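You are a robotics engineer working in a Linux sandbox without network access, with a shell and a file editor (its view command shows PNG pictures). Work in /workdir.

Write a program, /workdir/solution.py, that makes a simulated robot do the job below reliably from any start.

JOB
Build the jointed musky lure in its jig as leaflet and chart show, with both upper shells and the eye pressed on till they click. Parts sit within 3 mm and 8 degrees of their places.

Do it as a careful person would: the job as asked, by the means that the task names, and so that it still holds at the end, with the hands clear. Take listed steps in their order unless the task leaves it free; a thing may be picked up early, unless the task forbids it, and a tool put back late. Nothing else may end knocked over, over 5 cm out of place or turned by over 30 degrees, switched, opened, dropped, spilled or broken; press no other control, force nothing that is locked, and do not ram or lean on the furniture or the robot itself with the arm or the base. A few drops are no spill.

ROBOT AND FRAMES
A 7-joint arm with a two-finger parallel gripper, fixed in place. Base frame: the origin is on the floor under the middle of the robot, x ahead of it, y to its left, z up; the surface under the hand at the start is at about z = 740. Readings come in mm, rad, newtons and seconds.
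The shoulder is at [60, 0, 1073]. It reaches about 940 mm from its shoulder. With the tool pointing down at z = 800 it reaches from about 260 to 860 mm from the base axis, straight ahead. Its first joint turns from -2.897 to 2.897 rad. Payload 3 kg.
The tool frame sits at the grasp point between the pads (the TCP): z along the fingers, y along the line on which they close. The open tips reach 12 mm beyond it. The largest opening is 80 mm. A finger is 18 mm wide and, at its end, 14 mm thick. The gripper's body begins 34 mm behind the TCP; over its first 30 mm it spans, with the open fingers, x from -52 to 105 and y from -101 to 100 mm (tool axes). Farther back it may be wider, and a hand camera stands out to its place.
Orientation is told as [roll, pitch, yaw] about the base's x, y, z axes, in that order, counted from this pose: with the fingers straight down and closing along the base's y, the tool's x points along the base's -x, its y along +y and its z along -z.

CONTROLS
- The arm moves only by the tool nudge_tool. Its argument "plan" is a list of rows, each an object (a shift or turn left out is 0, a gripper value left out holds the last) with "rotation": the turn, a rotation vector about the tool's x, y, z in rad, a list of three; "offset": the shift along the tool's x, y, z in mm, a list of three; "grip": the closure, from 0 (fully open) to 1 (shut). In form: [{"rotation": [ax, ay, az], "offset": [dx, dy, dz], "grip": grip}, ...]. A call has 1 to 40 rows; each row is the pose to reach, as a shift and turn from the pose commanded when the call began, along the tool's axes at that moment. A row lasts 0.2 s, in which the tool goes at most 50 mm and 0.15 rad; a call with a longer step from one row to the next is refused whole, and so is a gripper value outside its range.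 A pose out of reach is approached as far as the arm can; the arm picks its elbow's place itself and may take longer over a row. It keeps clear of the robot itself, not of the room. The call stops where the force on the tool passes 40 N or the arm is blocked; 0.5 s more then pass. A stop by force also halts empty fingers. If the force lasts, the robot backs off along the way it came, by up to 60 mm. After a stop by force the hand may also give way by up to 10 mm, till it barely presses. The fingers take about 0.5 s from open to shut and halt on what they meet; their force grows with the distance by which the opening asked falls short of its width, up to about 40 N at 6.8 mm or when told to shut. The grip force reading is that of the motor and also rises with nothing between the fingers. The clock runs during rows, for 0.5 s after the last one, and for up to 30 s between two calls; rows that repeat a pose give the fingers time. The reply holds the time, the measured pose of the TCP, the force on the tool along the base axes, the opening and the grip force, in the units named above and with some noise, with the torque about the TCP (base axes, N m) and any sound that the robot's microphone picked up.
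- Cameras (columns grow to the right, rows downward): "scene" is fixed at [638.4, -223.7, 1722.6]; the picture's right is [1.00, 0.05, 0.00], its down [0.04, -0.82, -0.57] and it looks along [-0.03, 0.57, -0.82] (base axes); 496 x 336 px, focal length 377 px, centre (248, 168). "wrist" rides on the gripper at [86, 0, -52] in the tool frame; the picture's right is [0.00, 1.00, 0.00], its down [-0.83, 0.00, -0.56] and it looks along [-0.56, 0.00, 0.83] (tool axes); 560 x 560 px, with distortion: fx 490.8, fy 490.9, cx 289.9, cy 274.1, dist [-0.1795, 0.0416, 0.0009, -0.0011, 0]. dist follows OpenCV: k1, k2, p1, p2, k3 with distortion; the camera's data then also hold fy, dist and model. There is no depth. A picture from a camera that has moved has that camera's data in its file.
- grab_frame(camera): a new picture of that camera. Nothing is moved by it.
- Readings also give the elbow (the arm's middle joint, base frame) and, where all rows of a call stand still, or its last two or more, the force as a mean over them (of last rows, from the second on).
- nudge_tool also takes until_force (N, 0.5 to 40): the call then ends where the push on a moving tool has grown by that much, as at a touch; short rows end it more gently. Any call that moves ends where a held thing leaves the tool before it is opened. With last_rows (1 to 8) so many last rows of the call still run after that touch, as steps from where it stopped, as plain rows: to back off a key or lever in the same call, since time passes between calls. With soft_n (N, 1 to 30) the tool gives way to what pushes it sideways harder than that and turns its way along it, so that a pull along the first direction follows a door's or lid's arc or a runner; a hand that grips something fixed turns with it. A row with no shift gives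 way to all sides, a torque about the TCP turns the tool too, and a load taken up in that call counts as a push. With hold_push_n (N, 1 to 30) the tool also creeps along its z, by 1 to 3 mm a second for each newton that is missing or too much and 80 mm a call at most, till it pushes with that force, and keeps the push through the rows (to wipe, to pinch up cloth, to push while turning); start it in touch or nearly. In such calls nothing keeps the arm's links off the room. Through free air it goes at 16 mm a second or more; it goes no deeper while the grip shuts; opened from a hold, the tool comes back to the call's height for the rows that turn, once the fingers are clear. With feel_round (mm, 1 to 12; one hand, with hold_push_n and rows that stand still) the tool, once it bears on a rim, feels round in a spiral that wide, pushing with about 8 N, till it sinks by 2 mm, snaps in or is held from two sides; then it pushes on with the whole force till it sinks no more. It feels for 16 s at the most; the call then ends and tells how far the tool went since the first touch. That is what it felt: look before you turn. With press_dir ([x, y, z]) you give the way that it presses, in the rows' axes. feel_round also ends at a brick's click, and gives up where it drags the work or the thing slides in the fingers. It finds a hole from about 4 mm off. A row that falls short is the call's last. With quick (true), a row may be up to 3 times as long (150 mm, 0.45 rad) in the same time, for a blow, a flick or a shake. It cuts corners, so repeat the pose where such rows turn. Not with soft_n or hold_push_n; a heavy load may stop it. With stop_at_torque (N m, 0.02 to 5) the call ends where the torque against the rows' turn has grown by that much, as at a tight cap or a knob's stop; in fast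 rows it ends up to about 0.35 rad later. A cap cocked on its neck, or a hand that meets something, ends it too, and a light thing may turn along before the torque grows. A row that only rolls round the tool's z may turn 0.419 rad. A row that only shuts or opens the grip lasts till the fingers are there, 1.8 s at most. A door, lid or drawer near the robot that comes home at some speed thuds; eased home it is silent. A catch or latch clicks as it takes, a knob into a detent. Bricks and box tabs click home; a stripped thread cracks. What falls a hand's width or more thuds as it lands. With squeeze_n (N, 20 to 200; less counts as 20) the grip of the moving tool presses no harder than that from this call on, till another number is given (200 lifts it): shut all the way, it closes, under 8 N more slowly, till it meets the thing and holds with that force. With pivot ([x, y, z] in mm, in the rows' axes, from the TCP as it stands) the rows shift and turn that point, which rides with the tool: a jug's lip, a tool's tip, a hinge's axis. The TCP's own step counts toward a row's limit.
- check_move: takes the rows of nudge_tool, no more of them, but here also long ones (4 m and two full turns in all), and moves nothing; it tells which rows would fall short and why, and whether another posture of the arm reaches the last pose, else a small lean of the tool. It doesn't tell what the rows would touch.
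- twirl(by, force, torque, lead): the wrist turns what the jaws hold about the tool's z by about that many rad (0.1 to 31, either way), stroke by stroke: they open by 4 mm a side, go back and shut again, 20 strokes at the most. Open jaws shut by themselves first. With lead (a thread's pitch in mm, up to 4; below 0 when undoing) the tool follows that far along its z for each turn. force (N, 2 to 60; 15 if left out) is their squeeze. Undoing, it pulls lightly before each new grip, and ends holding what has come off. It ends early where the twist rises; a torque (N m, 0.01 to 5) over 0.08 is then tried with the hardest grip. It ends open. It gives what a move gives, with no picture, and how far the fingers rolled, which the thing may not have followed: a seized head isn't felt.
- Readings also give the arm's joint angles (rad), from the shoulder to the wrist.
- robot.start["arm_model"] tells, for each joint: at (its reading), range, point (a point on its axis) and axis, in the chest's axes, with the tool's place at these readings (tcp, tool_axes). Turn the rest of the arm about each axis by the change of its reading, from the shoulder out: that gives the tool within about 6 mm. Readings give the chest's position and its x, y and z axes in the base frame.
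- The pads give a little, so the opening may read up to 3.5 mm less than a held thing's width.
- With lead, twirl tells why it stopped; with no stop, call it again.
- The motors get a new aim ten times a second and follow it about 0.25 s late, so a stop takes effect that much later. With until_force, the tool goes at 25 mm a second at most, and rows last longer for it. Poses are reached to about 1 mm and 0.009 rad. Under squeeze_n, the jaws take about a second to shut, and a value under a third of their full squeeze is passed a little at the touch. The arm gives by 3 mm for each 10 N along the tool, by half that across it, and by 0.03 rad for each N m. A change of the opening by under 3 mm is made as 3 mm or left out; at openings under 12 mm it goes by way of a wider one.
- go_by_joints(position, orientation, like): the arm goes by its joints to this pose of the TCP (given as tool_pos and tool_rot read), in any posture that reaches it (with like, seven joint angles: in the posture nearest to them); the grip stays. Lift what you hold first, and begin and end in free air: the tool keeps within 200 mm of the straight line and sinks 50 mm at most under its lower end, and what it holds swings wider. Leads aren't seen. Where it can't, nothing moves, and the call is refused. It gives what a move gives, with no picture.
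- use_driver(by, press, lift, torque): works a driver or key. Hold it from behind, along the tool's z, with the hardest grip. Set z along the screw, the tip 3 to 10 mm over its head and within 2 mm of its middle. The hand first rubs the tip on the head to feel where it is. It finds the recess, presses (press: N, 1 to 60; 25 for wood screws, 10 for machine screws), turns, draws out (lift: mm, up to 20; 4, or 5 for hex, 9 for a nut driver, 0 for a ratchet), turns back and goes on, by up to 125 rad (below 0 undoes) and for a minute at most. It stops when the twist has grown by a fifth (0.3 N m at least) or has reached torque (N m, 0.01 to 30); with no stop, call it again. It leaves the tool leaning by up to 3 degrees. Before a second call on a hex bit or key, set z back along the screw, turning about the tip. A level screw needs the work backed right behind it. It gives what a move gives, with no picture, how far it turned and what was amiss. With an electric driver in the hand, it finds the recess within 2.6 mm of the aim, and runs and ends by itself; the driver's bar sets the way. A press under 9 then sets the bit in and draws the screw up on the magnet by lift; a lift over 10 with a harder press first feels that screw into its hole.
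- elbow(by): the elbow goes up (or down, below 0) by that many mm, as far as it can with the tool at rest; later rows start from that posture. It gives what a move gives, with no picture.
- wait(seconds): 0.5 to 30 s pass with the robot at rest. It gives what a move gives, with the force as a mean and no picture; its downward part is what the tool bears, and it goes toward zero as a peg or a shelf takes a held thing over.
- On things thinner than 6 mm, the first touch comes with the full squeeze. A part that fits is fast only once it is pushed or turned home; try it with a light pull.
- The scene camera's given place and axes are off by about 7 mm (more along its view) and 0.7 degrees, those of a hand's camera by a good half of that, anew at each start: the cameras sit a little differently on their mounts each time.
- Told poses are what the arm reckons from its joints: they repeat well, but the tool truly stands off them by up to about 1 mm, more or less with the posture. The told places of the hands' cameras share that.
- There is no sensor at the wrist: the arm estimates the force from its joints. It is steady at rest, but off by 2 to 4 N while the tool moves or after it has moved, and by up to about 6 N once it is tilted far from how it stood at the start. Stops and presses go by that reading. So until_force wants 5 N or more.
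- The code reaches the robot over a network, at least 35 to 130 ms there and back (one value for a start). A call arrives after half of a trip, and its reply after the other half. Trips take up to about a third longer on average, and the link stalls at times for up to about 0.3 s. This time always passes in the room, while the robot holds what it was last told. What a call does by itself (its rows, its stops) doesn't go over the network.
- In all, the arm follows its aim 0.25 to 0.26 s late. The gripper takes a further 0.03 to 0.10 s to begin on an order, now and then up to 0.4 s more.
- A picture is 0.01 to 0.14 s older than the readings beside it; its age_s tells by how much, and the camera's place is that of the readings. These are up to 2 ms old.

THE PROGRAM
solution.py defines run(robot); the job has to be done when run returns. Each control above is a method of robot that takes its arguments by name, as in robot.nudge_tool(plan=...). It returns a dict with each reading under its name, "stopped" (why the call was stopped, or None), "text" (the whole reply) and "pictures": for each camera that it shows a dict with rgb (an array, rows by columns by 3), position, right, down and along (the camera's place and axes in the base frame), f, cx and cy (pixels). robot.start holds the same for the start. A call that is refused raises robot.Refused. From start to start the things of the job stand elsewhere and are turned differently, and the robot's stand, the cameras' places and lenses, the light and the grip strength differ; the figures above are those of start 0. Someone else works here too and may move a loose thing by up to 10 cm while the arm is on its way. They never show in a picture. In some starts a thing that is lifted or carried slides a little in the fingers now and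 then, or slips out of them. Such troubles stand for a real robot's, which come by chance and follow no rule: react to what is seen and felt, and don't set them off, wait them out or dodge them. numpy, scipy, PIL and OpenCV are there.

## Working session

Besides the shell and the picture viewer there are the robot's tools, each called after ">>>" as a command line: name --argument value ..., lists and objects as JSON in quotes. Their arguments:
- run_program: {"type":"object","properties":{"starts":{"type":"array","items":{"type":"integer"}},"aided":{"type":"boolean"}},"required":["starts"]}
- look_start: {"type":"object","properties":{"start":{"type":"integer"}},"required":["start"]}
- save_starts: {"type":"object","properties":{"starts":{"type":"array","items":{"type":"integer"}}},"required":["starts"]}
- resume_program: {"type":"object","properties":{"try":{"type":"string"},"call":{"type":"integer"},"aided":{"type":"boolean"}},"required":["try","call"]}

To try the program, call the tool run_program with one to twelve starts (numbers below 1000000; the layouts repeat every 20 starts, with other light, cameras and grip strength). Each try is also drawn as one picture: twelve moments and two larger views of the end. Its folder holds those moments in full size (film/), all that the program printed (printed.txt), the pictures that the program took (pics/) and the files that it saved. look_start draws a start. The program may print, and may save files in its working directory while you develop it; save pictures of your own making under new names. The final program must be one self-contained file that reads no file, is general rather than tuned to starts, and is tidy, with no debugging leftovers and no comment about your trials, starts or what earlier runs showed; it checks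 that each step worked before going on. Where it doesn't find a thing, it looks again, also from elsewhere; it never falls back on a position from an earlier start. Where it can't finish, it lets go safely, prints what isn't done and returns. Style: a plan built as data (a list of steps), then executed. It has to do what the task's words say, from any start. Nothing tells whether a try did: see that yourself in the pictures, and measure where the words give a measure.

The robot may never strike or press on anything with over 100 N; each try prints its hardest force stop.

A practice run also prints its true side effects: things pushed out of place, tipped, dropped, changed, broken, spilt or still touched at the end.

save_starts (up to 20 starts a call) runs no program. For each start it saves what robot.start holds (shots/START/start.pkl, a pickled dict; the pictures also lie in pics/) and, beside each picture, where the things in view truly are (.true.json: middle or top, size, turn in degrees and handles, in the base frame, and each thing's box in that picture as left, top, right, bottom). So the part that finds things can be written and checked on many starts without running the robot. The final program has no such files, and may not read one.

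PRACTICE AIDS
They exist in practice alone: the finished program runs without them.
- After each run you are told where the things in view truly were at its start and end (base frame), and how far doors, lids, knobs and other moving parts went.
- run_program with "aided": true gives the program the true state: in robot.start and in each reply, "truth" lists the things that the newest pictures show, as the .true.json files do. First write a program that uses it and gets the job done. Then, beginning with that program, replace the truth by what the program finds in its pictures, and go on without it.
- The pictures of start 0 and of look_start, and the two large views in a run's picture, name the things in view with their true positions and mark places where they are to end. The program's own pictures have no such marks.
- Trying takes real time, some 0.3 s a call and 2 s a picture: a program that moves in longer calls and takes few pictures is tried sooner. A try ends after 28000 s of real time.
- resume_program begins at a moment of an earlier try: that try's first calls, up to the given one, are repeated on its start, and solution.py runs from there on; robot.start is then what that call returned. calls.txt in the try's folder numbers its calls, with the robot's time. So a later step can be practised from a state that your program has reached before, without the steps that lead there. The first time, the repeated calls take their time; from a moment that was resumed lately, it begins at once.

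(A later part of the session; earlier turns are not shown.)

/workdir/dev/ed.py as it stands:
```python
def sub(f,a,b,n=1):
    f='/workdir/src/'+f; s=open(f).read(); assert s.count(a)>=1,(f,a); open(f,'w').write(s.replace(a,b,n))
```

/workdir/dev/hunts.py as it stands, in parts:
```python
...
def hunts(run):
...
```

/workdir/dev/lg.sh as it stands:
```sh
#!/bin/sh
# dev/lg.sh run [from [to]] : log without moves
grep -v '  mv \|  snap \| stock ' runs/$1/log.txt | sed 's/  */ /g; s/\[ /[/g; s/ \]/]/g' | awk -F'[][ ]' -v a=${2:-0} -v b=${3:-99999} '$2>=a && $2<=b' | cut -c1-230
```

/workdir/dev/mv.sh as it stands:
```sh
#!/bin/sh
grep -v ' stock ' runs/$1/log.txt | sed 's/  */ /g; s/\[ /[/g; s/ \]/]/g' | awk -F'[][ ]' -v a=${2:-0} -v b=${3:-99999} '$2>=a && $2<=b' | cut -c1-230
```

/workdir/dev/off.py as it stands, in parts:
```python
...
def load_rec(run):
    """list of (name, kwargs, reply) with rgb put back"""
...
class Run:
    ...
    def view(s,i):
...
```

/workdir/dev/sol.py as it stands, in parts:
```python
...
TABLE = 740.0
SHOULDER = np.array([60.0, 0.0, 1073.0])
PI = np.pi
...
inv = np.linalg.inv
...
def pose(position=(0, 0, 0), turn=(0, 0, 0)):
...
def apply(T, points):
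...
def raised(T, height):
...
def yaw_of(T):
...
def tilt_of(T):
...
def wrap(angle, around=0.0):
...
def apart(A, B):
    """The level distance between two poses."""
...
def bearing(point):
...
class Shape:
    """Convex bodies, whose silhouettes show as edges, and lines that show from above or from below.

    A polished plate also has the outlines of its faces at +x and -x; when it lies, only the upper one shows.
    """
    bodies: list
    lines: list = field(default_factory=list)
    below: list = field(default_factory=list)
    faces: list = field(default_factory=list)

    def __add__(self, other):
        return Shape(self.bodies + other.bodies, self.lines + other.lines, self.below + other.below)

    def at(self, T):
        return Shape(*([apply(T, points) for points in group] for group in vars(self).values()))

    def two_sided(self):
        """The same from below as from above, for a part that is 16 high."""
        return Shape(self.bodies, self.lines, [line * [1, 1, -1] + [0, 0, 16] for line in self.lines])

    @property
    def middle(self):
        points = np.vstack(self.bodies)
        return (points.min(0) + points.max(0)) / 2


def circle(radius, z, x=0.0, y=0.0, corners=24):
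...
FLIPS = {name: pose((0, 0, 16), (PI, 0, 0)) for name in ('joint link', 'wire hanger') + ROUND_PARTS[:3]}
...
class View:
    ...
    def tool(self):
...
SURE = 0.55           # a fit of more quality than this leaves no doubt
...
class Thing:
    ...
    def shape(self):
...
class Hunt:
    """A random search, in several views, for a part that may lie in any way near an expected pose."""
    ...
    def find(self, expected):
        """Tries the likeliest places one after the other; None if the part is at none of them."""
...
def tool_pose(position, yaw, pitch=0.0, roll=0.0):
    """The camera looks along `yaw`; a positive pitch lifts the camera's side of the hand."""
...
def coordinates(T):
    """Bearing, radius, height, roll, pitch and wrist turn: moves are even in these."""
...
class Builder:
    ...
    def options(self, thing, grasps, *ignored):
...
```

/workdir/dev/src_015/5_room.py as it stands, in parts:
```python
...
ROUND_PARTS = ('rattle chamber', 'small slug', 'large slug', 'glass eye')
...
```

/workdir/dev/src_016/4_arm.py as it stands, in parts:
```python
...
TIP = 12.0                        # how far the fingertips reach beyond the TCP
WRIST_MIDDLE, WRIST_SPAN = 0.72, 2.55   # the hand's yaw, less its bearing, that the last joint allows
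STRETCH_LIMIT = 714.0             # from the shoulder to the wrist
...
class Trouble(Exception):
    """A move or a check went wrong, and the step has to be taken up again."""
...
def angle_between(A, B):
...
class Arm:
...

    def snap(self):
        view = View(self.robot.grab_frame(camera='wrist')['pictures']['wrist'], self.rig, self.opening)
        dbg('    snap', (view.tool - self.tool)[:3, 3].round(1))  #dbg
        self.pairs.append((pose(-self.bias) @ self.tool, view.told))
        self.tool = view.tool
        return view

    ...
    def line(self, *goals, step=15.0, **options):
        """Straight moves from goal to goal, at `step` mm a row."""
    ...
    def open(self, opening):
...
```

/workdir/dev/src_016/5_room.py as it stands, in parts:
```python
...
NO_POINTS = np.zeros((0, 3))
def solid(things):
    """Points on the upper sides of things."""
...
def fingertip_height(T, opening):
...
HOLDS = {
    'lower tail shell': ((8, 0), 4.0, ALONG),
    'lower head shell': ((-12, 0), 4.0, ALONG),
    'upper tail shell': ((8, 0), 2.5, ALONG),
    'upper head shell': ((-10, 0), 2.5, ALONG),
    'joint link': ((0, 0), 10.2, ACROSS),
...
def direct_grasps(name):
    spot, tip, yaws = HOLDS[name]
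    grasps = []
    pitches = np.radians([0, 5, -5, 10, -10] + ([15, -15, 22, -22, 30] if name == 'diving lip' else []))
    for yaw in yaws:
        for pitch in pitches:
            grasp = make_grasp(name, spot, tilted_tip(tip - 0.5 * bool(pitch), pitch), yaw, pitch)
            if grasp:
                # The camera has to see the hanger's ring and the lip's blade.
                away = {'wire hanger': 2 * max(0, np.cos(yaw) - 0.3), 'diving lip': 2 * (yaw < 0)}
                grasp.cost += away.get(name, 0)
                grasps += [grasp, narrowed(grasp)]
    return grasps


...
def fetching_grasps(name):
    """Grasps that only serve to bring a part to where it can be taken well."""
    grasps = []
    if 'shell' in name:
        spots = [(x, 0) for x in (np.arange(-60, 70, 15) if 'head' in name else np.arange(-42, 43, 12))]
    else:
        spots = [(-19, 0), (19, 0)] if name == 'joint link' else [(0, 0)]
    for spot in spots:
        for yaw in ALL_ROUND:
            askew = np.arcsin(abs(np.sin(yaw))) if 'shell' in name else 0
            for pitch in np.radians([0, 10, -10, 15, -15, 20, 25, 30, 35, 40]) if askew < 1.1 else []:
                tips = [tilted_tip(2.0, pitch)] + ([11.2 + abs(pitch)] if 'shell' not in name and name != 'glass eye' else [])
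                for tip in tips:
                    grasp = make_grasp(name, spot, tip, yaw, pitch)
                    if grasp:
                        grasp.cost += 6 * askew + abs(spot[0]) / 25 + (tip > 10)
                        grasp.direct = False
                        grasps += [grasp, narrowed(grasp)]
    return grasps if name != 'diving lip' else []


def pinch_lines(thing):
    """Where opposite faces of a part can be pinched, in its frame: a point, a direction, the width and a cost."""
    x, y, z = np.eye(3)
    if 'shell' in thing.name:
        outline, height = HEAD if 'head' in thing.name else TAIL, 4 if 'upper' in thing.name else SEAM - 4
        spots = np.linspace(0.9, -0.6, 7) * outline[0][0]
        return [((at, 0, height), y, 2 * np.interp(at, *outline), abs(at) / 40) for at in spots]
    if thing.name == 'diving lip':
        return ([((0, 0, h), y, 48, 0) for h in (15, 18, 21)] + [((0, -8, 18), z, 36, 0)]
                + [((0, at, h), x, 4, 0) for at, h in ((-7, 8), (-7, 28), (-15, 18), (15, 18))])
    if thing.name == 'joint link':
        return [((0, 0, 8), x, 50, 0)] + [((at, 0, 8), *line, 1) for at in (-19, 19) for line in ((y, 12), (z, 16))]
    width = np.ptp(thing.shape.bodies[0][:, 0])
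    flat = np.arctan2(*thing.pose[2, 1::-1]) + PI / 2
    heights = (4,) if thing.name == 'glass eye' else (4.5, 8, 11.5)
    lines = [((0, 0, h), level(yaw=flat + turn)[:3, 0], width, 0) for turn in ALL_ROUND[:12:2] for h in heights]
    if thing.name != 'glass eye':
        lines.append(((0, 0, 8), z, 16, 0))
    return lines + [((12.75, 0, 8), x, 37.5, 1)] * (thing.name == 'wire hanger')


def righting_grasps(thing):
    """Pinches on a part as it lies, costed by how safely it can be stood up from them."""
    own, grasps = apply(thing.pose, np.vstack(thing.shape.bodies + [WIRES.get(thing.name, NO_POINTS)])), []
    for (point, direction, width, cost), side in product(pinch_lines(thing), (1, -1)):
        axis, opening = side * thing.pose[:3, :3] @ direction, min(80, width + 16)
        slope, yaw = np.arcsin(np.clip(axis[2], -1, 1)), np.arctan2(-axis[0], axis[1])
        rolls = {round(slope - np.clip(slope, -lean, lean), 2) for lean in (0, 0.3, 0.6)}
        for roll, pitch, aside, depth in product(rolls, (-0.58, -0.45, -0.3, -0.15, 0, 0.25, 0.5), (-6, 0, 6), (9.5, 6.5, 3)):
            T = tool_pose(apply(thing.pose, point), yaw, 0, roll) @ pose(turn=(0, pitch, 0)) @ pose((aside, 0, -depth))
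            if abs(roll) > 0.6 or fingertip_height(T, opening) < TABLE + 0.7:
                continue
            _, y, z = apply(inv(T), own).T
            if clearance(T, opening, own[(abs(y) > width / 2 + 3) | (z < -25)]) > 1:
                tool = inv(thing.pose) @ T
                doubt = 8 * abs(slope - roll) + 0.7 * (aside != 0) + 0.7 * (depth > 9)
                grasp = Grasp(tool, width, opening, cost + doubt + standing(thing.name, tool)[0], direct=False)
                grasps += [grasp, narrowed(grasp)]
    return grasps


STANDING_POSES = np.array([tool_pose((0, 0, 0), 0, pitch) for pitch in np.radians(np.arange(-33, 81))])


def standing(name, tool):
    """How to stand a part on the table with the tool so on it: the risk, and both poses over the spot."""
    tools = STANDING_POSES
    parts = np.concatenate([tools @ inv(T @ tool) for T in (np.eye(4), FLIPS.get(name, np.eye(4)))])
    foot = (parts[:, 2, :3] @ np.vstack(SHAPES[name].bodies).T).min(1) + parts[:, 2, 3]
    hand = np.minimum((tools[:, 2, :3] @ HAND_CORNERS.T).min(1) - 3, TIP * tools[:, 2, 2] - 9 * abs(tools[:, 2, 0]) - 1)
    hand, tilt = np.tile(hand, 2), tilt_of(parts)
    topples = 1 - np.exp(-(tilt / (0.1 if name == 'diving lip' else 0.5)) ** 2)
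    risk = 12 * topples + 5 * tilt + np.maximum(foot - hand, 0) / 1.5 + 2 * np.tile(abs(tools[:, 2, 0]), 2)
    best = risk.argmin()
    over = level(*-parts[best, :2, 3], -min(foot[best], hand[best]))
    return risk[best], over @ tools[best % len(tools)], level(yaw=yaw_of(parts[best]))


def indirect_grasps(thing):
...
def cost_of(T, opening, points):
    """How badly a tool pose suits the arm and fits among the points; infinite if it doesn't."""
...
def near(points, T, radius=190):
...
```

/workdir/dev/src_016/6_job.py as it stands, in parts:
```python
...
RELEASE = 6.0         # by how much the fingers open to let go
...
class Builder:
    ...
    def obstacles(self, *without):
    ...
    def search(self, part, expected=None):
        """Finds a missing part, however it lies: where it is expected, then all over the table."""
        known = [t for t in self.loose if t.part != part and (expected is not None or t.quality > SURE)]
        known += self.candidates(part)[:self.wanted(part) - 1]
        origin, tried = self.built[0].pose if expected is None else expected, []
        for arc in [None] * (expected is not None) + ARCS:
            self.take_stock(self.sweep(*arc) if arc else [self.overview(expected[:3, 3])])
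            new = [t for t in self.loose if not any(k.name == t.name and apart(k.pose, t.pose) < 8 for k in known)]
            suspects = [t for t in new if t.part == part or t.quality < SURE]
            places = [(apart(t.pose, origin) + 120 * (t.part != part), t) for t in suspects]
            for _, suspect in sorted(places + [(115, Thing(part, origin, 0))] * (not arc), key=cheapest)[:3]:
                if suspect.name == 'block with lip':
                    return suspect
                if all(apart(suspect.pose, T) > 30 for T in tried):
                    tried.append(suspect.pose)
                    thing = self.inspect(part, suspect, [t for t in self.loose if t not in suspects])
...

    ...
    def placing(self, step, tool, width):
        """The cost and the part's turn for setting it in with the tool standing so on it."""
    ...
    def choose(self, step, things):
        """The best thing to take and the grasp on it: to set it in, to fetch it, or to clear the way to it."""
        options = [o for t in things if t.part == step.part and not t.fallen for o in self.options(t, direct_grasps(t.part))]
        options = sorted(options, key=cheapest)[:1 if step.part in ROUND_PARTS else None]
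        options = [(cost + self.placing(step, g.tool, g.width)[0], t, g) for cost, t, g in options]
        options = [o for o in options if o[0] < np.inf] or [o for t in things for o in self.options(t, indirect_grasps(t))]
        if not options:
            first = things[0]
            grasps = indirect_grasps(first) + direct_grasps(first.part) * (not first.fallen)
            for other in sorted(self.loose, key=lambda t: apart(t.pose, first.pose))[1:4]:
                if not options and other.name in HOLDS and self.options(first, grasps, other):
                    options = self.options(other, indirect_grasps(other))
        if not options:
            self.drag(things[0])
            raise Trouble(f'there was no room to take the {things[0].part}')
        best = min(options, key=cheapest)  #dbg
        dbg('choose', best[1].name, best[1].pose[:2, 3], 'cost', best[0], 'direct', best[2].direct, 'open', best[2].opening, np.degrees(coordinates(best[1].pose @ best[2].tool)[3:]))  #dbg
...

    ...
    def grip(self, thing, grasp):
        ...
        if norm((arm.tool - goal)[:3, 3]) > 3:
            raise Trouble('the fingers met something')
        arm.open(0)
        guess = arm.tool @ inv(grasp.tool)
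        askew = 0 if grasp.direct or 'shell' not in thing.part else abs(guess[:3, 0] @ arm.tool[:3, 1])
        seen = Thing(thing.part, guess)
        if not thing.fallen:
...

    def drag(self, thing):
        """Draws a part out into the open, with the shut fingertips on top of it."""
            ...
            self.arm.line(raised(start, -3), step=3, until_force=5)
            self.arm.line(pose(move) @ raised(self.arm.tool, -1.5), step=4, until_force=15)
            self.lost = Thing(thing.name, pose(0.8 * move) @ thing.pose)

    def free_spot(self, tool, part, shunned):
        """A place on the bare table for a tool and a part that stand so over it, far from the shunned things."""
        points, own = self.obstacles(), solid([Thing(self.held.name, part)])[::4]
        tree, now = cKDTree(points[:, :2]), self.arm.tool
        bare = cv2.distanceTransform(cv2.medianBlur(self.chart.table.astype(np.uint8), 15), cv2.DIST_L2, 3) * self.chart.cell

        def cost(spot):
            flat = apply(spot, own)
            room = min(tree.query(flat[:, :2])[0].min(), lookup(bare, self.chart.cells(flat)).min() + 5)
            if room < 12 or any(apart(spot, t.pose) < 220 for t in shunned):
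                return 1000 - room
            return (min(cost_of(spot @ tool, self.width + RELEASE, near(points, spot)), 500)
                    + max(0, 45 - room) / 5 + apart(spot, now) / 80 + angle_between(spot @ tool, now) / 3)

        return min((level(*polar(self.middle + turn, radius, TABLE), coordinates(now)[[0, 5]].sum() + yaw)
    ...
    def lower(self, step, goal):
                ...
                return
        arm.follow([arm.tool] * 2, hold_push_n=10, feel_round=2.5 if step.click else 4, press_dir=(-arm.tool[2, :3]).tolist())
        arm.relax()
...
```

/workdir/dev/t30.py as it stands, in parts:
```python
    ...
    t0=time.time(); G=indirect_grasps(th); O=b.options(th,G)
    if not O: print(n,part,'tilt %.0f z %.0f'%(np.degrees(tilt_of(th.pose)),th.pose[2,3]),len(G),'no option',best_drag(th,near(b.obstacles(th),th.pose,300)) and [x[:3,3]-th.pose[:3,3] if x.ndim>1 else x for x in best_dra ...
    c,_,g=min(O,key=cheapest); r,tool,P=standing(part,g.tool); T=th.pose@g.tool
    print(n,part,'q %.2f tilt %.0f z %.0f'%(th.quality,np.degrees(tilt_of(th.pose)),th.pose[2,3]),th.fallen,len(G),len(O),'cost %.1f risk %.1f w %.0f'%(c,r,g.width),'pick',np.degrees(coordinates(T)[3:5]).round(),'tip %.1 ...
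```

```bash
cd /workdir/dev; python3 - <<'E'
from off import *
rows=[]
for run in sorted(glob.glob('/workdir/runs/01[136]_start*')):
    try: rec=load_rec(run)
    except Exception as e: continue
    for n,k,L in rec:
        if 'joint angles' in L and 'tool_rot' in L:
            r,p,y=L['tool_rot']; c=coordinates(tool_pose(L['tool_pos'],y,p,r))
            if abs(r)<.1 and abs(p)<.2 and c[2]<830: rows.append((np.degrees(c[5]),np.degrees(L['joint angles'][6]),L['joint angles'][2],'out of reach' in L.get('text','')))
rows=np.array(rows,float); d=rows[:,0]+rows[:,1]
for lo,hi in ((-120,-90),(-90,-60),(-60,0),(0,90),(90,150),(150,175),(175,200)):
    m=(rows[:,0]>lo)&(rows[:,0]<=hi); print(lo,hi,m.sum(),np.percentile(d[m],[0,2,25,50,75,98,100]).round(),rows[m,3].sum())
print(rec[0][2]['arm_model'] if 0 else [ (j['range']) for j in rec[0][2]['arm_model']['joints']] if 'joints' in rec[0][2]['arm_model'] else rec[0][2]['arm_model'])
E
```

```text
-120 -90 15 [-18. -18. -16.  -4.   8.   8.   8.] 0.0
-90 -60 78 [-32. -19. -11.  -7.  -2.  22.  22.] 0.0
-60 0 312 [-38. -32.  -3.   1.  13.  46.  54.] 0.0
0 90 1690 [-47. -34.   0.   8.  16.  39.  47.] 2.0
90 150 329 [-29. -26.  11.  15.  24.  50.  54.] 1.0
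150 175 60 [-24. -23.   7.  13.  17.  29.  29.] 0.0
175 200 6 [11. 11. 12. 12. 12. 15. 15.] 0.0
{'at': [1.07111, -0.39898, 0.02112, 2.60979, 0.00925, 0.92921, 1.08315], 'range': [[-2.86234, 2.86234], [-1.72788, 1.72788], [-2.86234, 2.86234], [0.10472, 3.03687], [-2.86234, 2.86234], [-0.57596, 3.12414], [-3.64774, 2.07694]], 'point': [[60.0, 0.0, 0.0], [60.0, 0.0, 0.0], [1.2, -107.8, 291.2], [36.1, -40.2, 323.2], [202.3, 276.0, 160.0], [202.3, 276.0, 160.0], [243.5, 353.9, 53.2]], 'axis': [[0.0, 0.0, 1.0], [-0.8777, 0.4792, 0.0], [-0.1862, -0.341, 0.9214], [-0.8869, 0.4619, -0.0082], [0.3749, 0.7091, -0.5972], [-0.8843, 0.4669, -0.0008], [0.0014, 0.0009, -1.0]], 'slides': [False, False, False, False, False, False, False], 'tcp': [243.7, 354.0, -46.8], 'tool_axes': [[-1.0, -0.002, -0.0014], [-0.002, 1.0, 0.0009], [0.0014, 0.0009, -1.0]]}
```

```bash
cd /workdir/dev; python3 - <<'E'
from ed import sub
sub('4_arm.py','WRIST_MIDDLE, WRIST_SPAN = 0.72, 2.55','WRIST_MIDDLE, WRIST_SPAN = 0.78, 2.75')
sub('5_room.py','''    grasps = []
    if 'shell' in name:
        spots =''','''    grasps = []
    if name == 'diving lip':
        return [replace(grasp, direct=False) for grasp in direct_grasps(name)]
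    if 'shell' in name:
        spots =''')
sub('5_room.py','''    return grasps if name != 'diving lip' else []''','''    return grasps''')
sub('5_room.py','''        return ([((0, 0, h), y, 48, 0) for h in (15, 18, 21)] + [((0, -8, 18), z, 36, 0)]
''','''        upper = 1.5 * np.sign(thing.pose[2, 0])
        return ([((upper, 0, h), y, 48, 0) for h in (14.5, 18, 21.5)] + [((upper, -8, 18), z, 36, 0)]
''')
sub('5_room.py','''        for roll, pitch, aside, depth in product(rolls, (-0.58, -0.45, -0.3, -0.15, 0, 0.25, 0.5), (-6, 0, 6), (9.5, 6.5, 3)):
''','''        for roll, pitch, (aside, depth) in product(rolls, RIGHTING_PITCHES, PAD_SPOTS):
''')
sub('5_room.py','''                doubt = 8 * abs(slope - roll) + 0.7 * (aside != 0) + 0.7 * (depth > 9)
''','''                doubt = 8 * abs(slope - roll) + 4 / (9 - abs(aside)) + 4 / (TIP - depth)
''')
sub('5_room.py','''def righting_grasps(thing):''','''RIGHTING_PITCHES = (-0.59, -0.45, -0.3, -0.15, 0, 0.25, 0.5, 0.74, 0.92)
PAD_SPOTS = list(product((-5.5, 0, 5.5), (8.5, 6, 3))) + [(-7.2, 10.2), (0, 10), (7.2, 10.2)]


def righting_grasps(thing):''')
sub('5_room.py','''np.radians(np.arange(-33, 81))])
''','''np.radians(np.arange(-34, 81))])
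TOPPLING_TILTS = {'diving lip': 0.1, 'wire hanger': 0.28}
''')
sub('5_room.py','''    topples = 1 - np.exp(-(tilt / (0.1 if name == 'diving lip' else 0.5)) ** 2)
    risk = 12 * topples + 5 * tilt + np.maximum(foot - hand, 0) / 1.5 + 2 * np.tile(abs(tools[:, 2, 0]), 2)
''','''    drop = np.maximum(foot - hand, 0)
    topples = 1 - np.exp(-((tilt + drop / 100) / TOPPLING_TILTS.get(name, 0.5)) ** 2)
    overturns = 1 / (1 + np.exp((1.8 - tilt) / 0.06))
    risk = 12 * (topples + overturns) + 5 * tilt + drop / 5 + 2 * np.tile(abs(tools[:, 2, 0]), 2)
''')
E
cat > t44.py <<'E'
"""offline: rescue grasps on the hunts of 016 (poses cached)"""
from hunts import *
F='/workdir/dev/hunted16.pkl'; C=pickle.load(open(F,'rb')) if os.path.exists(F) else {}
for a in sys.argv[1:]:
  run,lasts=a.split(':')
  for R,part,guess,idx,known,ts in hunts(run):
    if not idx or str(idx[-1]) not in lasts.split(','): continue
    n=(run,idx[-1])
    if n not in C:
        th=Hunt([R.view(i) for i in idx],part,R.colour,known).find(guess); C[n]=th and (th.pose,th.quality); pickle.dump(C,open(F,'wb'))
    th=Thing(part,*C[n]); b=Builder.__new__(Builder); b.built=known; b.loose=[th]; b.walls=NO_POINTS
    t0=time.time(); G=indirect_grasps(th); O=b.options(th,G)
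    if not O: print(n,part,'no option'); continue
    c,_,g=min(O,key=cheapest); r,tool,P=standing(part,g.tool); T=th.pose@g.tool; left=tool@inv(g.tool)
    print(n,part,'tilt %.0f'%np.degrees(tilt_of(th.pose)),len(G),len(O),'cost %.1f risk %.1f w %.0f'%(c,r,g.width),'pick',np.degrees(coordinates(T)[3:]).round(),'tip %.1f'%(fingertip_height(T,g.opening)-TABLE),'place %.0f'%np.degrees(np.arcsin(tool[2,0])),'drop %.1f'%apply(left,np.vstack(th.shape.bodies))[:,2].min(),'left %.0f'%np.degrees(min(tilt_of(left),PI-tilt_of(left) if part in FLIPS else 9)),'%.1fs'%(time.time()-t0),flush=True)
E
python3 t44.py 016_start2:293,313,333,351,369,389,409,429,449,520 016_start1:310,556,576,679 016_start5:242,402,486,500,517,564,585 016_start0:505,641; python3 t30.py
```

```text
('016_start2', 293) wire hanger tilt 90 276 94 cost 19.8 risk 15.9 w 38 pick [ 0. -9. 25.] tip 2.1 place 51 drop 0.3 left 30 0.5s
('016_start2', 313) wire hanger tilt 90 272 238 cost 12.1 risk 6.2 w 38 pick [ -3. -34. -75.] tip 0.8 place 52 drop 7.2 left 4 0.5s
('016_start2', 333) wire hanger tilt 90 276 248 cost 11.9 risk 6.2 w 38 pick [  3. -34. 107.] tip 1.3 place 52 drop 7.2 left 4 0.5s
('016_start2', 351) wire hanger tilt 90 282 202 cost 12.0 risk 6.2 w 38 pick [ -3. -34. -59.] tip 1.4 place 52 drop 7.2 left 4 0.5s
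('016_start2', 369) wire hanger tilt 90 280 192 cost 12.0 risk 6.2 w 38 pick [ -3. -34. -48.] tip 1.4 place 52 drop 7.2 left 4 0.5s
('016_start2', 389) wire hanger tilt 90 272 248 cost 8.9 risk 3.3 w 38 pick [-5. 53. 92.] tip 0.7 place -34 drop 3.3 left 3 0.5s
('016_start2', 409) wire hanger tilt 90 272 248 cost 8.8 risk 3.3 w 38 pick [-5. 53. 83.] tip 0.8 place -34 drop 3.3 left 3 0.5s
('016_start2', 429) wire hanger tilt 90 280 254 cost 10.2 risk 3.3 w 38 pick [ 0. 53. 73.] tip 2.9 place -34 drop 3.3 left 3 0.4s
('016_start2', 449) wire hanger tilt 15 4338 3622 cost 0.2 risk 0.0 w 12 pick [  0.  15. -12.] tip 1.2 place 0 drop 0.0 left 0 1.2s
('016_start2', 520) diving lip tilt 27 4232 1309 cost 1.5 risk 0.4 w 4 pick [  1. -17.  -0.] tip 17.3 place 9 drop -0.0 left 0 1.1s
('016_start1', 310) wire hanger tilt 90 354 134 cost 15.6 risk 6.0 w 38 pick [  0. -34.  11.] tip 1.3 place 52 drop 6.9 left 4 0.5s
('016_start1', 556) glass eye tilt 175 1424 147 cost 27.1 risk 23.8 w 15 pick [  0. -34.  -2.] tip 0.8 place 55 drop 6.1 left 94 0.5s
('016_start1', 576) glass eye tilt 173 1412 1110 cost 26.6 risk 22.2 w 15 pick [ -0. -34. -80.] tip 0.9 place 52 drop 2.4 left 90 0.5s
('016_start1', 679) glass eye tilt 137 1196 660 cost 20.6 risk 18.0 w 15 pick [ -0. -34.  20.] tip 1.3 place 51 drop 1.3 left 53 0.4s
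('016_start5', 242) small slug tilt 90 1640 462 cost 4.6 risk 2.0 w 15 pick [ -0. -34.   4.] tip 0.8 place 53 drop 0.0 left 3 0.8s
('016_start5', 402) diving lip no option
('016_start5', 486) diving lip no option
('016_start5', 500) diving lip tilt 89 176 44 cost 22.8 risk 19.9 w 36 pick [0. 0. 0.] tip 1.5 place 0 drop 0.0 left 89 0.2s
('016_start5', 517) diving lip tilt 90 176 42 cost 23.1 risk 16.4 w 48 pick [ 0.  0. 91.] tip 1.5 place 60 drop -0.0 left 30 0.1s
('016_start5', 564) diving lip tilt 90 176 158 cost 6.3 risk 1.7 w 48 pick [  0. -34.  90.] tip 1.0 place 56 drop -0.0 left 0 0.2s
('016_start5', 585) diving lip tilt 90 176 158 cost 6.3 risk 1.7 w 48 pick [  0. -34.  91.] tip 1.0 place 56 drop 0.0 left 0 0.2s
('016_start0', 505) small slug tilt 43 15514 529 cost 2.4 risk 0.0 w 15 pick [ 0. 42. 78.] tip 30.8 place -1 drop 0.0 left 0 3.9s
('016_start0', 641) small slug tilt 90 1640 1168 cost 6.8 risk 4.0 w 15 pick [ -0. -26. -74.] tip 1.7 place 54 drop 0.1 left 10 0.8s
0 upper tail shell q 0.83 tilt 22 z 748 True 4476 2 cost 13.0 risk 1.1 w 70 pick [13. 16.] tip 0.8 place 35 z 17 left 0 1.0s
1 large slug q 0.76 tilt 0 z 770 True 8736 2268 cost 1.0 risk 0.0 w 20 pick [-0. -0.] tip 41.2 place 0 z 23 left 0 2.2s
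2 upper head shell q 0.63 tilt 14 z 749 True 3368 479 cost 3.0 risk 0.0 w 53 pick [-13.   4.] tip 2.1 place 0 z 14 left 0 1.0s
3 wire hanger q 0.63 tilt 16 z 742 True 4190 1262 cost 1.1 risk 0.3 w 12 pick [ 4. -5.] tip 2.1 place 10 z 15 left 0 1.3s
4 glass eye q 0.87 tilt 1 z 770 True 5232 98 cost 2.8 risk 0.8 w 15 pick [-1. 25.] tip 31.3 place 25 z 17 left 0 1.3s
5 diving lip q 0.50 tilt 69 z 745 True 1814 13 cost 28.2 risk 18.4 w 36 pick [-4.  0.] tip 10.5 place 0 z 25 left 73 0.5s
6 wire hanger none
7 large slug q 0.75 tilt 0 z 740 False 960 528 cost 0.0 risk 0.0 w 20 pick [0. 0.] tip 2.0 place 0 z 14 left 0 0.1s
8 upper tail shell q 0.84 tilt 15 z 754 True 5552 2758 cost 0.5 risk 0.0 w 36 pick [ 11. -10.] tip 6.9 place 0 z 14 left 0 1.4s
9 rattle chamber q 0.79 tilt 0 z 752 True 8688 2773 cost 0.0 risk 0.0 w 17 pick [-0.  0.] tip 14.2 place 0 z 14 left 0 2.2s
10 joint link q 0.72 tilt 0 z 740 False 1192 156 cost 0.9 risk 0.0 w 12 pick [0. 0.] tip 2.0 place 0 z 14 left 0 0.3s
11 large slug q 0.84 tilt 0 z 752 True 12540 4251 cost 0.0 risk 0.0 w 20 pick [-0. -0.] tip 13.8 place 0 z 14 left 0 3.1s
12 wire hanger q 0.65 tilt 88 z 758 True 4612 388 cost 18.5 risk 16.5 w 12 pick [ 0. 14.] tip 12.4 place -34 z 19 left 39 1.4s
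13 wire hanger q 0.63 tilt 90 z 758 True 4010 347 cost 18.4 risk 16.7 w 12 pick [ 0. 14.] tip 12.4 place -34 z 19 left 42 1.3s
14 wire hanger q 0.72 tilt 0 z 740 False 376 98 cost 1.0 risk 0.0 w 12 pick [0. 0.] tip 11.2 place 0 z 23 left 0 0.1s
15 rattle chamber q 0.75 tilt 89 z 748 True 2204 843 cost 12.3 risk 9.1 w 17 pick [-0. -9.] tip 2.8 place 58 z 23 left 22 0.8s
16 small slug none
17 wire hanger q 0.61 tilt 89 z 758 True 2270 38 cost 24.4 risk 20.1 w 16 pick [ 1. -9.] tip 13.1 place 0 z 14 left 90 1.2s
18 upper head shell q 0.73 tilt 19 z 763 True 6492 1956 cost 0.1 risk 0.0 w 54 pick [-18.   5.] tip 7.9 place 0 z 14 left 0 1.9s
19 lower head shell q 0.77 tilt 159 z 779 True 4744 608 cost 26.5 risk 23.7 w 53 pick [-20.   0.] tip 7.0 place 80 z 83 left 96 1.5s
20 glass eye q 0.49 tilt 90 z 760 True 2688 146 cost 12.7 risk 7.9 w 15 pick [  0. -17.] tip 13.4 place 54 z 18 left 19 0.8s
21 upper tail shell q 0.86 tilt 39 z 768 True 2958 1180 cost 10.8 risk 5.3 w 34 pick [-19.   0.] tip 14.7 place -15 z 19 left 16 1.0s
22 diving lip q 0.71 tilt 19 z 767 True 6772 4953 cost 0.2 risk 0.0 w 4 pick [-3. 19.] tip 47.7 place 0 z 36 left 0 1.8s
23 wire hanger q 0.66 tilt 0 z 770 True 4700 1027 cost 1.1 risk 0.0 w 12 pick [0. 0.] tip 41.1 place 0 z 23 left 0 1.4s
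24 diving lip tilt 88 z 753 3240 no option [array([15.23, 12.32, 14.6 ]), array([35.36, 35.36,  0.  ])] 1.0863683223724365
25 upper head shell q 0.80 tilt 17 z 748 True 2960 631 cost 8.2 risk 0.3 w 52 pick [-15.   1.] tip 1.2 place 10 z 15 left 0 0.6s
26 glass eye tilt 174 z 751 1272 no option [array([  6.65, -11.08,  12.08]), array([ 12.94, -48.3 ,   0.  ])] 0.594599723815918
27 large slug q 0.63 tilt 90 z 750 True 2448 78 cost 11.5 risk 2.7 w 20 pick [  0. -26.] tip 0.9 place 59 z 24 left 5 1.0s
28 upper tail shell q 0.82 tilt 179 z 758 True 4418 1992 cost 22.6 risk 21.2 w 34 pick [  1. -17.] tip 2.6 place 80 z 47 left 83 1.0s
29 wire hanger q 0.58 tilt 89 z 745 True 338 84 cost 16.3 risk 10.5 w 38 pick [ 2. 42.] tip 1.4 place -34 z 16 left 14 0.5s
```

```bash
cd /workdir/dev; python3 - <<'E'
from ed import sub
sub('5_room.py','''    risk = 12 * (topples + overturns) + 5 * tilt + drop / 5''','''    falls = tilt if 'shell' in name else np.minimum(tilt, abs(tilt - PI / 2))
    risk = 12 * (topples + overturns) + 5 * falls + drop / 5''')
sub('6_job.py','''        options = [o for t in things if t.part == step.part and not t.fallen for o in self.options(t, direct_grasps(t.part))]
        options = sorted(options, key=cheapest)[:1 if step.part in ROUND_PARTS else None]
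        options = [(cost + self.placing(step, g.tool, g.width)[0], t, g) for cost, t, g in options]
        options = [o for o in options if o[0] < np.inf] or [o for t in things for o in self.options(t, indirect_grasps(t))]
        if not options:
            first = things[0]
            grasps = indirect_grasps(first) + direct_grasps(first.part) * (not first.fallen)
            for other in sorted(self.loose, key=lambda t: apart(t.pose, first.pose))[1:4]:
                if not options and other.name in HOLDS and self.options(first, grasps, other):
                    options = self.options(other, indirect_grasps(other))
        if not options:
            self.drag(things[0])
            raise Trouble(f'there was no room to take the {things[0].part}')
''','''        options = [o for t in things if t.part == step.part and not t.fallen for o in self.options(t, direct_grasps(t.part))]
        options = sorted(options, key=cheapest)[:1 if step.part in ROUND_PARTS else None]
        options = [(cost + self.placing(step, g.tool, g.width)[0], t, g) for cost, t, g in options]
        options = [o for o in options if o[0] < np.inf] or [o for t in things for o in self.options(t, indirect_grasps(t))]
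        if not options:
            first, grasps = things[0], indirect_grasps(things[0])
            for other in sorted(self.loose, key=lambda t: apart(t.pose, first.pose))[1:4]:
                if not options and other.name in HOLDS and self.options(first, grasps, other):
                    options = self.options(other, indirect_grasps(other))
        if not options:
            self.drag(things[0])
            raise Trouble(f'there was no room to take the {things[0].part}')
''')
sub('6_job.py','''            raise Trouble('the fingers met something')
''','''            raise Trouble('the fingers met something')
        if thing.fallen and fingertip_height(goal, grasp.opening) < TABLE + 1.6:
            arm.line(raised(goal, -4), step=1, until_force=6)
            arm.line(raised(arm.tool, 0.5))
''')
sub('6_job.py','''            self.arm.line(pose(move) @ raised(self.arm.tool, -1.5), step=4, until_force=15)
''','''            self.arm.line(pose(move) @ self.arm.tool, step=2, hold_push_n=8, press_dir=self.arm.down)
''')
sub('6_job.py','''press_dir=(-arm.tool[2, :3]).tolist())''','''press_dir=arm.down)''')
sub('4_arm.py','''    def snap(self):''','''    @property
    def down(self):
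        """The way down, in the tool's axes."""
        return (-self.tool[2, :3]).tolist()

    def snap(self):''')
sub('6_job.py','''        """A place on the bare table for a tool and a part that stand so over it, far from the shunned things."""
        points, own = self.obstacles(), solid([Thing(self.held.name, part)])[::4]
        tree, now = cKDTree(points[:, :2]), self.arm.tool
''','''        """A place on the bare table for a tool and a part that stand so over it, far from the shunned things.

        A shell or the lip is best turned as in the jig, so that the wrist can bring it there.
        """
        points, own = self.obstacles(), solid([Thing(self.held.name, part)])[::4]
        tree, now, jig = cKDTree(points[:, :2]), self.arm.tool, self.built[0].pose
        one_way = self.held.name == 'diving lip' or 'shell' in self.held.name
''')
sub('6_job.py','''            return (min(cost_of(spot @ tool, self.width + RELEASE, near(points, spot)), 500)
                    + max(0, 45 - room) / 5 + apart(spot, now) / 80 + angle_between(spot @ tool, now) / 3)
''','''            askew = wrap(yaw_of(spot @ part) - bearing(spot[:3, 3]) - yaw_of(jig) + bearing(jig[:3, 3]))
            return (min(cost_of(spot @ tool, self.width + RELEASE, near(points, spot)), 500) + one_way * abs(askew)
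                    + 150 / room + apart(spot, now) / 80 + angle_between(spot @ tool, now) / 3)
''')
sub('6_job.py','''            suspects = [t for t in new if t.part == part or t.quality < SURE]
''','''            suspects = [t for t in new if (t.part == part or t.quality < SURE) and apart(t.pose, pose(SHOULDER)) < 920]
''')
E
grep -n "def check" -A16 ../src/6_job.py | head -5; python3 rel.py 016_start1 | tail -16;  dev=1; cd ..; dev/lg.sh 016_start1 436 505
```

```text
482:    def check(self, step):
483-        """Sees that the last part sits in its place; one that stands askew in its pocket is pressed straight."""
484-        thing, look = self.built[-1], self.arm.tool
485-        off, quality = self.measure(step, thing, self.side_view(thing.pose) if step.part == 'diving lip' else self.arm.snap())
486-        if step.part in SEATED and (off > 1.9 or quality < 0.46):
780 link(-0,-0,z769,y-1) cham(-1,-0,z769) slug(-0,-0,z769) hang(-0,1,z769,y1) hang(-0,-0,z769) hang(0,-1,z769,y-2) hang(-1,1,z769,y-1) lip(-1,-7,z770,y-2) shel(0,0,z779) shel(0,0,z781,y1)
[437 800s] look diving lip 0.79 moved [-0.3 0.2] 0.02 | true [0.1 -0.2] dz 0.0 dyaw -0 tilt 0
[441 804s] shut 3.0 4.0 0.78 [-0.3 0. -0.1] -0.0 | true [-0.1 -0.5] dz 0.0 dyaw -0 tilt 1
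[444 808s] refit lower head shell 0.84 [-0.33 -0.45] 0.04 | true [0.4 -0.5] dz 0.0 dyaw 0 tilt 0
[446 812s] proud 0.09 [0.17 0.06]
[447 816s] slid home 4.95
[452 823s] refit lower head shell 0.85 [0.99 -0.66] 0.55 | true [0.4 -0.1] dz 0.0 dyaw -0 tilt 0
[452 823s] check diving lip 0.6 [0.84 0.92] 1.58 | true [2. -1.] dz 0.0 dyaw 2 tilt 5
[452 823s] ===== upper tail shell
[452 823s] choose upper tail shell [797.9 335.51] cost 3.92 direct False open 62.62 [0. -15. 59.66]
[454 826s] look upper tail shell 0.77 moved [-0.4 0.23] 2.75 | true [0.5 -0.3] dz 0.0 dyaw 0 tilt 0
[458 831s] shut 34.8 40.62 0.79 [-3.92 0.09 1.73] -13.39 | true [0.4 0.3] dz 0.0 dyaw 0 tilt 0
[459 832s] set down 0.55 [726.87 271.45] [0. -15. 110.61] 756.67
[463 841s] choose upper tail shell [726.87 271.45] cost 0.52 direct True open 60.4 [0. 0. -69.32]
[465 848s] look upper tail shell 0.86 moved [0.16 -0.26] -0.21 | true [1. 0.2] dz 0.0 dyaw 0 tilt 0
[469 852s] shut 37.7 38.4 0.78 [0.59 0.28 -0.17] 0.42 | true [1.1 0.7] dz 0.0 dyaw 0 tilt 0
[472 861s] in hand 0.75 0.78 [0.04 0.13 0.] -0.27 | true [1. -0.] dz 0.7 dyaw -0 tilt 0
[474 865s] proud 1.42 [-0.21 0.54]
[479 872s] check upper tail shell 0.8 [-0.48 0.18] -0.21 | true [0.1 0.1] dz 0.0 dyaw -0 tilt 0
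[479 872s] ===== upper head shell
[479 872s] choose upper head shell [408.04 205.44] cost 0.51 direct True open 75.98 [0. 0. -52.56]
[481 878s] look upper head shell 0.83 moved [-0.41 -0.09] 0.13 | true [0.6 0.4] dz 0.0 dyaw 0 tilt 0
[485 882s] shut 52.9 53.98 0.68 [-0.03 -0.38 0.43] -0.65 | true [0.5 -0.4] dz 0.0 dyaw -0 tilt 0
[488 890s] in hand 0.69 0.68 [0. -0.18 0.] -0.17 | true [1.1 0.7] dz 0.3 dyaw -1 tilt 0
[490 894s] proud 1.6 [0.22 0.88]
[494 899s] check upper head shell 0.8 [-0.28 0.73] 0.06 | true [0.7 0.6] dz 0.0 dyaw -0 tilt 0
[494 899s] ===== glass eye
[494 899s] choose glass eye [576.97 241.82] cost 0.03 direct True open 30.84 [0. 0. 34.93]
[496 903s] look glass eye 0.98 moved [-0.17 -0.08] 0.0 | true [0.8 -0.3] dz 0.0 dyaw 61 tilt 0
[500 907s] shut 13.7 14.84 0.98 [0.39 0.37 -0.07] -0.0 | true [0.4 -0.7] dz 0.0 dyaw 61 tilt 0
[502 908s] INJECTED slip glass eye [570.84 386.74 820.63]
[504 912s] TROUBLE the part has slipped from the fingers
```

```bash
cd /workdir; cat dev/rel.py; python3 dev/rel.py 016_start1 452 473 479 489 490 491 492 493 494 515 | sed 's/link.*lip/lip/'; dev/mv.sh 016_start1 444 452;  dev/mv.sh 016_start1 487 494; for r in runs/013_start* ; do echo $r $(python3 dev/rel.py ${r#runs/} | tail -1 | sed 's/link.*lip/lip/'); done
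```

```text
"""truth of built parts relative to their seats, from the newest truth of each in an aided run: python3 dev/rel.py RUN [call]"""
import sys; sys.path.insert(0,'/workdir/dev')
from off import *
def rel(truth):
    T={}
    for t in truth: T.setdefault(tpose(t)[0],[]).append(t)
    out=[]
    for st in PLAN[2:]:
        h='lower head shell' if 'head' in st.holder else st.holder
        if st.holder not in T or st.part not in T: continue
        H=tpose(T[st.holder][0])[1]; P=H@st.seat
        c=apply(P,[12.3 if st.part=='wire hanger' else 0,0,0])
        t=min(T[st.part],key=lambda t:norm(c[:2]-t['centre'][:2]))
        d=(np.array(t['centre'][:2])-c[:2])@P[:2,:2]
        if norm(d)>15: continue
        dy=0 if st.part in ROUND_PARTS else (t['yaw']-np.degrees(yaw_of(P))+90)%180-90
        out.append(f"{st.part.split()[-1][:4]}({d[0]:.0f},{d[1]:.0f},z{t['centre'][2]:.0f}"+(f",y{dy:.0f}" if abs(dy)>=1 else '')+(f",T{t['tilt']}" if t['tilt'] else '')+')')
    return ' '.join(out)
if __name__=='__main__':
    rec=load_rec('/workdir/runs/'+sys.argv[1])
    idx=[int(a) for a in sys.argv[2:]] or [max(i for i,r in enumerate(rec) if r[2].get('truth'))]
    for i in idx: print(i,rel(rec[i][2]['truth']))
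452 lip(-1,0,z770,y-1,T5)
473 link(-1,1,z769,y-3) cham(-1,1,z769) slug(-0,0,z769) hang(-0,1,z769,y1) hang(-1,-1,z769,y1) shel(0,0,z791)
479 link(-1,1,z769,y-3) cham(-1,1,z769) slug(-0,0,z769) hang(-0,1,z769,y1) hang(-0,-0,z769) shel(0,0,z779)
489 lip(-1,0,z770,y-1,T4) shel(0,0,z779) shel(-0,-1,z793)
490 lip(-1,0,z770,T2) shel(0,0,z779) shel(0,0,z782,y1)
491 lip(-1,0,z770,T2) shel(0,0,z779,T1) shel(0,0,z782,y1)
492 lip(-1,-7,z770,y-2) shel(0,0,z779) shel(0,0,z781,y1)
493 lip(-1,-7,z770,y-2) shel(0,0,z779) shel(0,0,z781,y1)
494 lip(-1,-7,z770,y-2) shel(0,0,z779) shel(0,0,z781,y1)
515 lip(-1,-7,z770,y-2) shel(0,0,z779) shel(0,0,z781,y1)
[444 808s] snap [0.2 -0.2 -0.]
[444 808s] refit lower head shell 0.84 [-0.33 -0.45] 0.04 | true [0.4 -0.5] dz 0.0 dyaw 0 tilt 0
[445 809s] mv [534.9 358.7 803.6] err [0.4 0.1 0.1] F [0.0, 1.1, -0.3] w 3.0 q 0.26 0.04
[446 812s] mv [534.7 358.5 787.6] err [0.2 -0.1 8.1] F [-0.7, 0.9, -0.4] w 3.3 q 0.25 0.05 stopped in row 12: the force on the tool changed by as much as was asked; the commanded pose now lies on the row's line, as far along as th
[446 812s] proud 0.09 [0.17 0.06]
[447 816s] mv [537.8 362.4 787.7] err [-4.7 -3.9 -0.4] F [-1.5, 0.0, -0.9] w 3.3 q 0.25 0.05 stopped in row 14: the force on the tool changed by as much as was asked; the commanded pose now lies on the row's line, as far along as 
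[447 816s] slid home 4.95
[448 816s] mv [537.8 362.3 787.7] err [0.6 0.5 0.] F [-1.3, 0.2, -0.9] w 3.3 q 0.25 0.05
[449 818s] mv [537.1 362.1 787.6] err [-0.7 -0.2 -0.1] F [-0.4, 1.0, -1.1] w 11.1 q 0.25 0.05
[450 819s] mv [537.2 361.5 842.2] err [0.1 -0.6 -0.4] F [-1.0, 0.4, -2.2] w 11.1 q 0.29 0.02
[451 823s] mv [542.9 367.3 847.3] err [0.7 0.9 0.3] F [-0.2, 0.2, -1.6] w 79.9 q 0.57 -1.4
[452 823s] snap [-0.1 0.1 0.1]
[452 823s] refit lower head shell 0.85 [0.99 -0.66] 0.55 | true [0.4 -0.1] dz 0.0 dyaw -0 tilt 0
[452 823s] check diving lip 0.6 [0.84 0.92] 1.58 | true [2. -1.] dz 0.0 dyaw 2 tilt 5
[452 823s] ===== upper tail shell
[452 823s] choose upper tail shell [797.9 335.51] cost 3.92 direct False open 62.62 [0. -15. 59.66]
[487 890s] mv [527.3 428.3 814.1] err [1.5 -0.4 1.1] F [-1.2, 1.4, -1.9] w 52.9 q 0.52 -1.31
[488 890s] snap [0. 0.1 0.1]
[488 890s] in hand 0.69 0.68 [0. -0.18 0.] -0.17 | true [1.1 0.7] dz 0.3 dyaw -1 tilt 0
[489 891s] mv [525.2 428.4 797.3] err [-0.4 -0.1 0.3] F [-1.0, 0.4, 0.1] w 52.9 q 0.5 -1.29
[490 894s] mv [526.4 429. 786.6] err [0.8 0.5 9.6] F [-1.8, 0.9, 1.4] w 52.9 q 0.48 -1.29 stopped in row 11: the force on the tool changed by as much as was asked; the commanded pose now lies on the row's line, as far along as the
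[490 894s] proud 1.6 [0.22 0.88]
[491 896s] mv [526.5 429.1 786.2] err [0.1 0.1 11.2] F [-2.7, 0.2, 2.9] w 52.9 q 0.48 -1.29 heard: snap stopped in row 8: the force on the tool changed by as much as was asked; the commanded pose now lies on the row's line, as far
[492 897s] mv [525.7 429.1 784.8] err [-0.8 0. -1.4] F [-0.7, 1.6, 0.7] w 61.0 q 0.48 -1.29
[493 899s] mv [525.5 427.9 840.] err [-0. -0.8 0.2] F [-0.8, -0.3, -2.3] w 61.0 q 0.55 -1.33
[494 899s] snap [-0.1 0.1 0.3]
[494 899s] check upper head shell 0.8 [-0.28 0.73] 0.06 | true [0.7 0.6] dz 0.0 dyaw -0 tilt 0
[494 899s] ===== glass eye
[494 899s] choose glass eye [576.97 241.82] cost 0.03 direct True open 30.84 [0. 0. 34.93]
runs/013_start10 307 lip(0,-1,z770)
runs/013_start11 53
runs/013_start12 265 lip(0,-4,z770) shel(0,0,z779) shel(0,0,z781) eye(-0,-1,z793)
runs/013_start13 289 link(0,1,z769) cham(-0,1,z769) slug(1,1,z769) slug(1,1,z769) hang(-1,1,z769,y1) hang(-1,0,z769) hang(1,-0,z769,y-1)
runs/013_start14 22
runs/013_start3 301 lip(-1,-3,z770) shel(0,0,z779,y-1) shel(0,0,z781,y-1)
runs/013_start4 197 link(-1,-1,z769,y1) cham(-1,1,z769) slug(1,-1,z769)
runs/013_start5 322 lip(0,-1,z770,y1,T6)
runs/013_start6 22
runs/013_start7 296 lip(-1,-2,z770)
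runs/013_start8 266 lip(0,-1,z770,y2) shel(-1,1,z779) shel(0,0,z781) eye(-0,1,z793)
runs/013_start9 22
```

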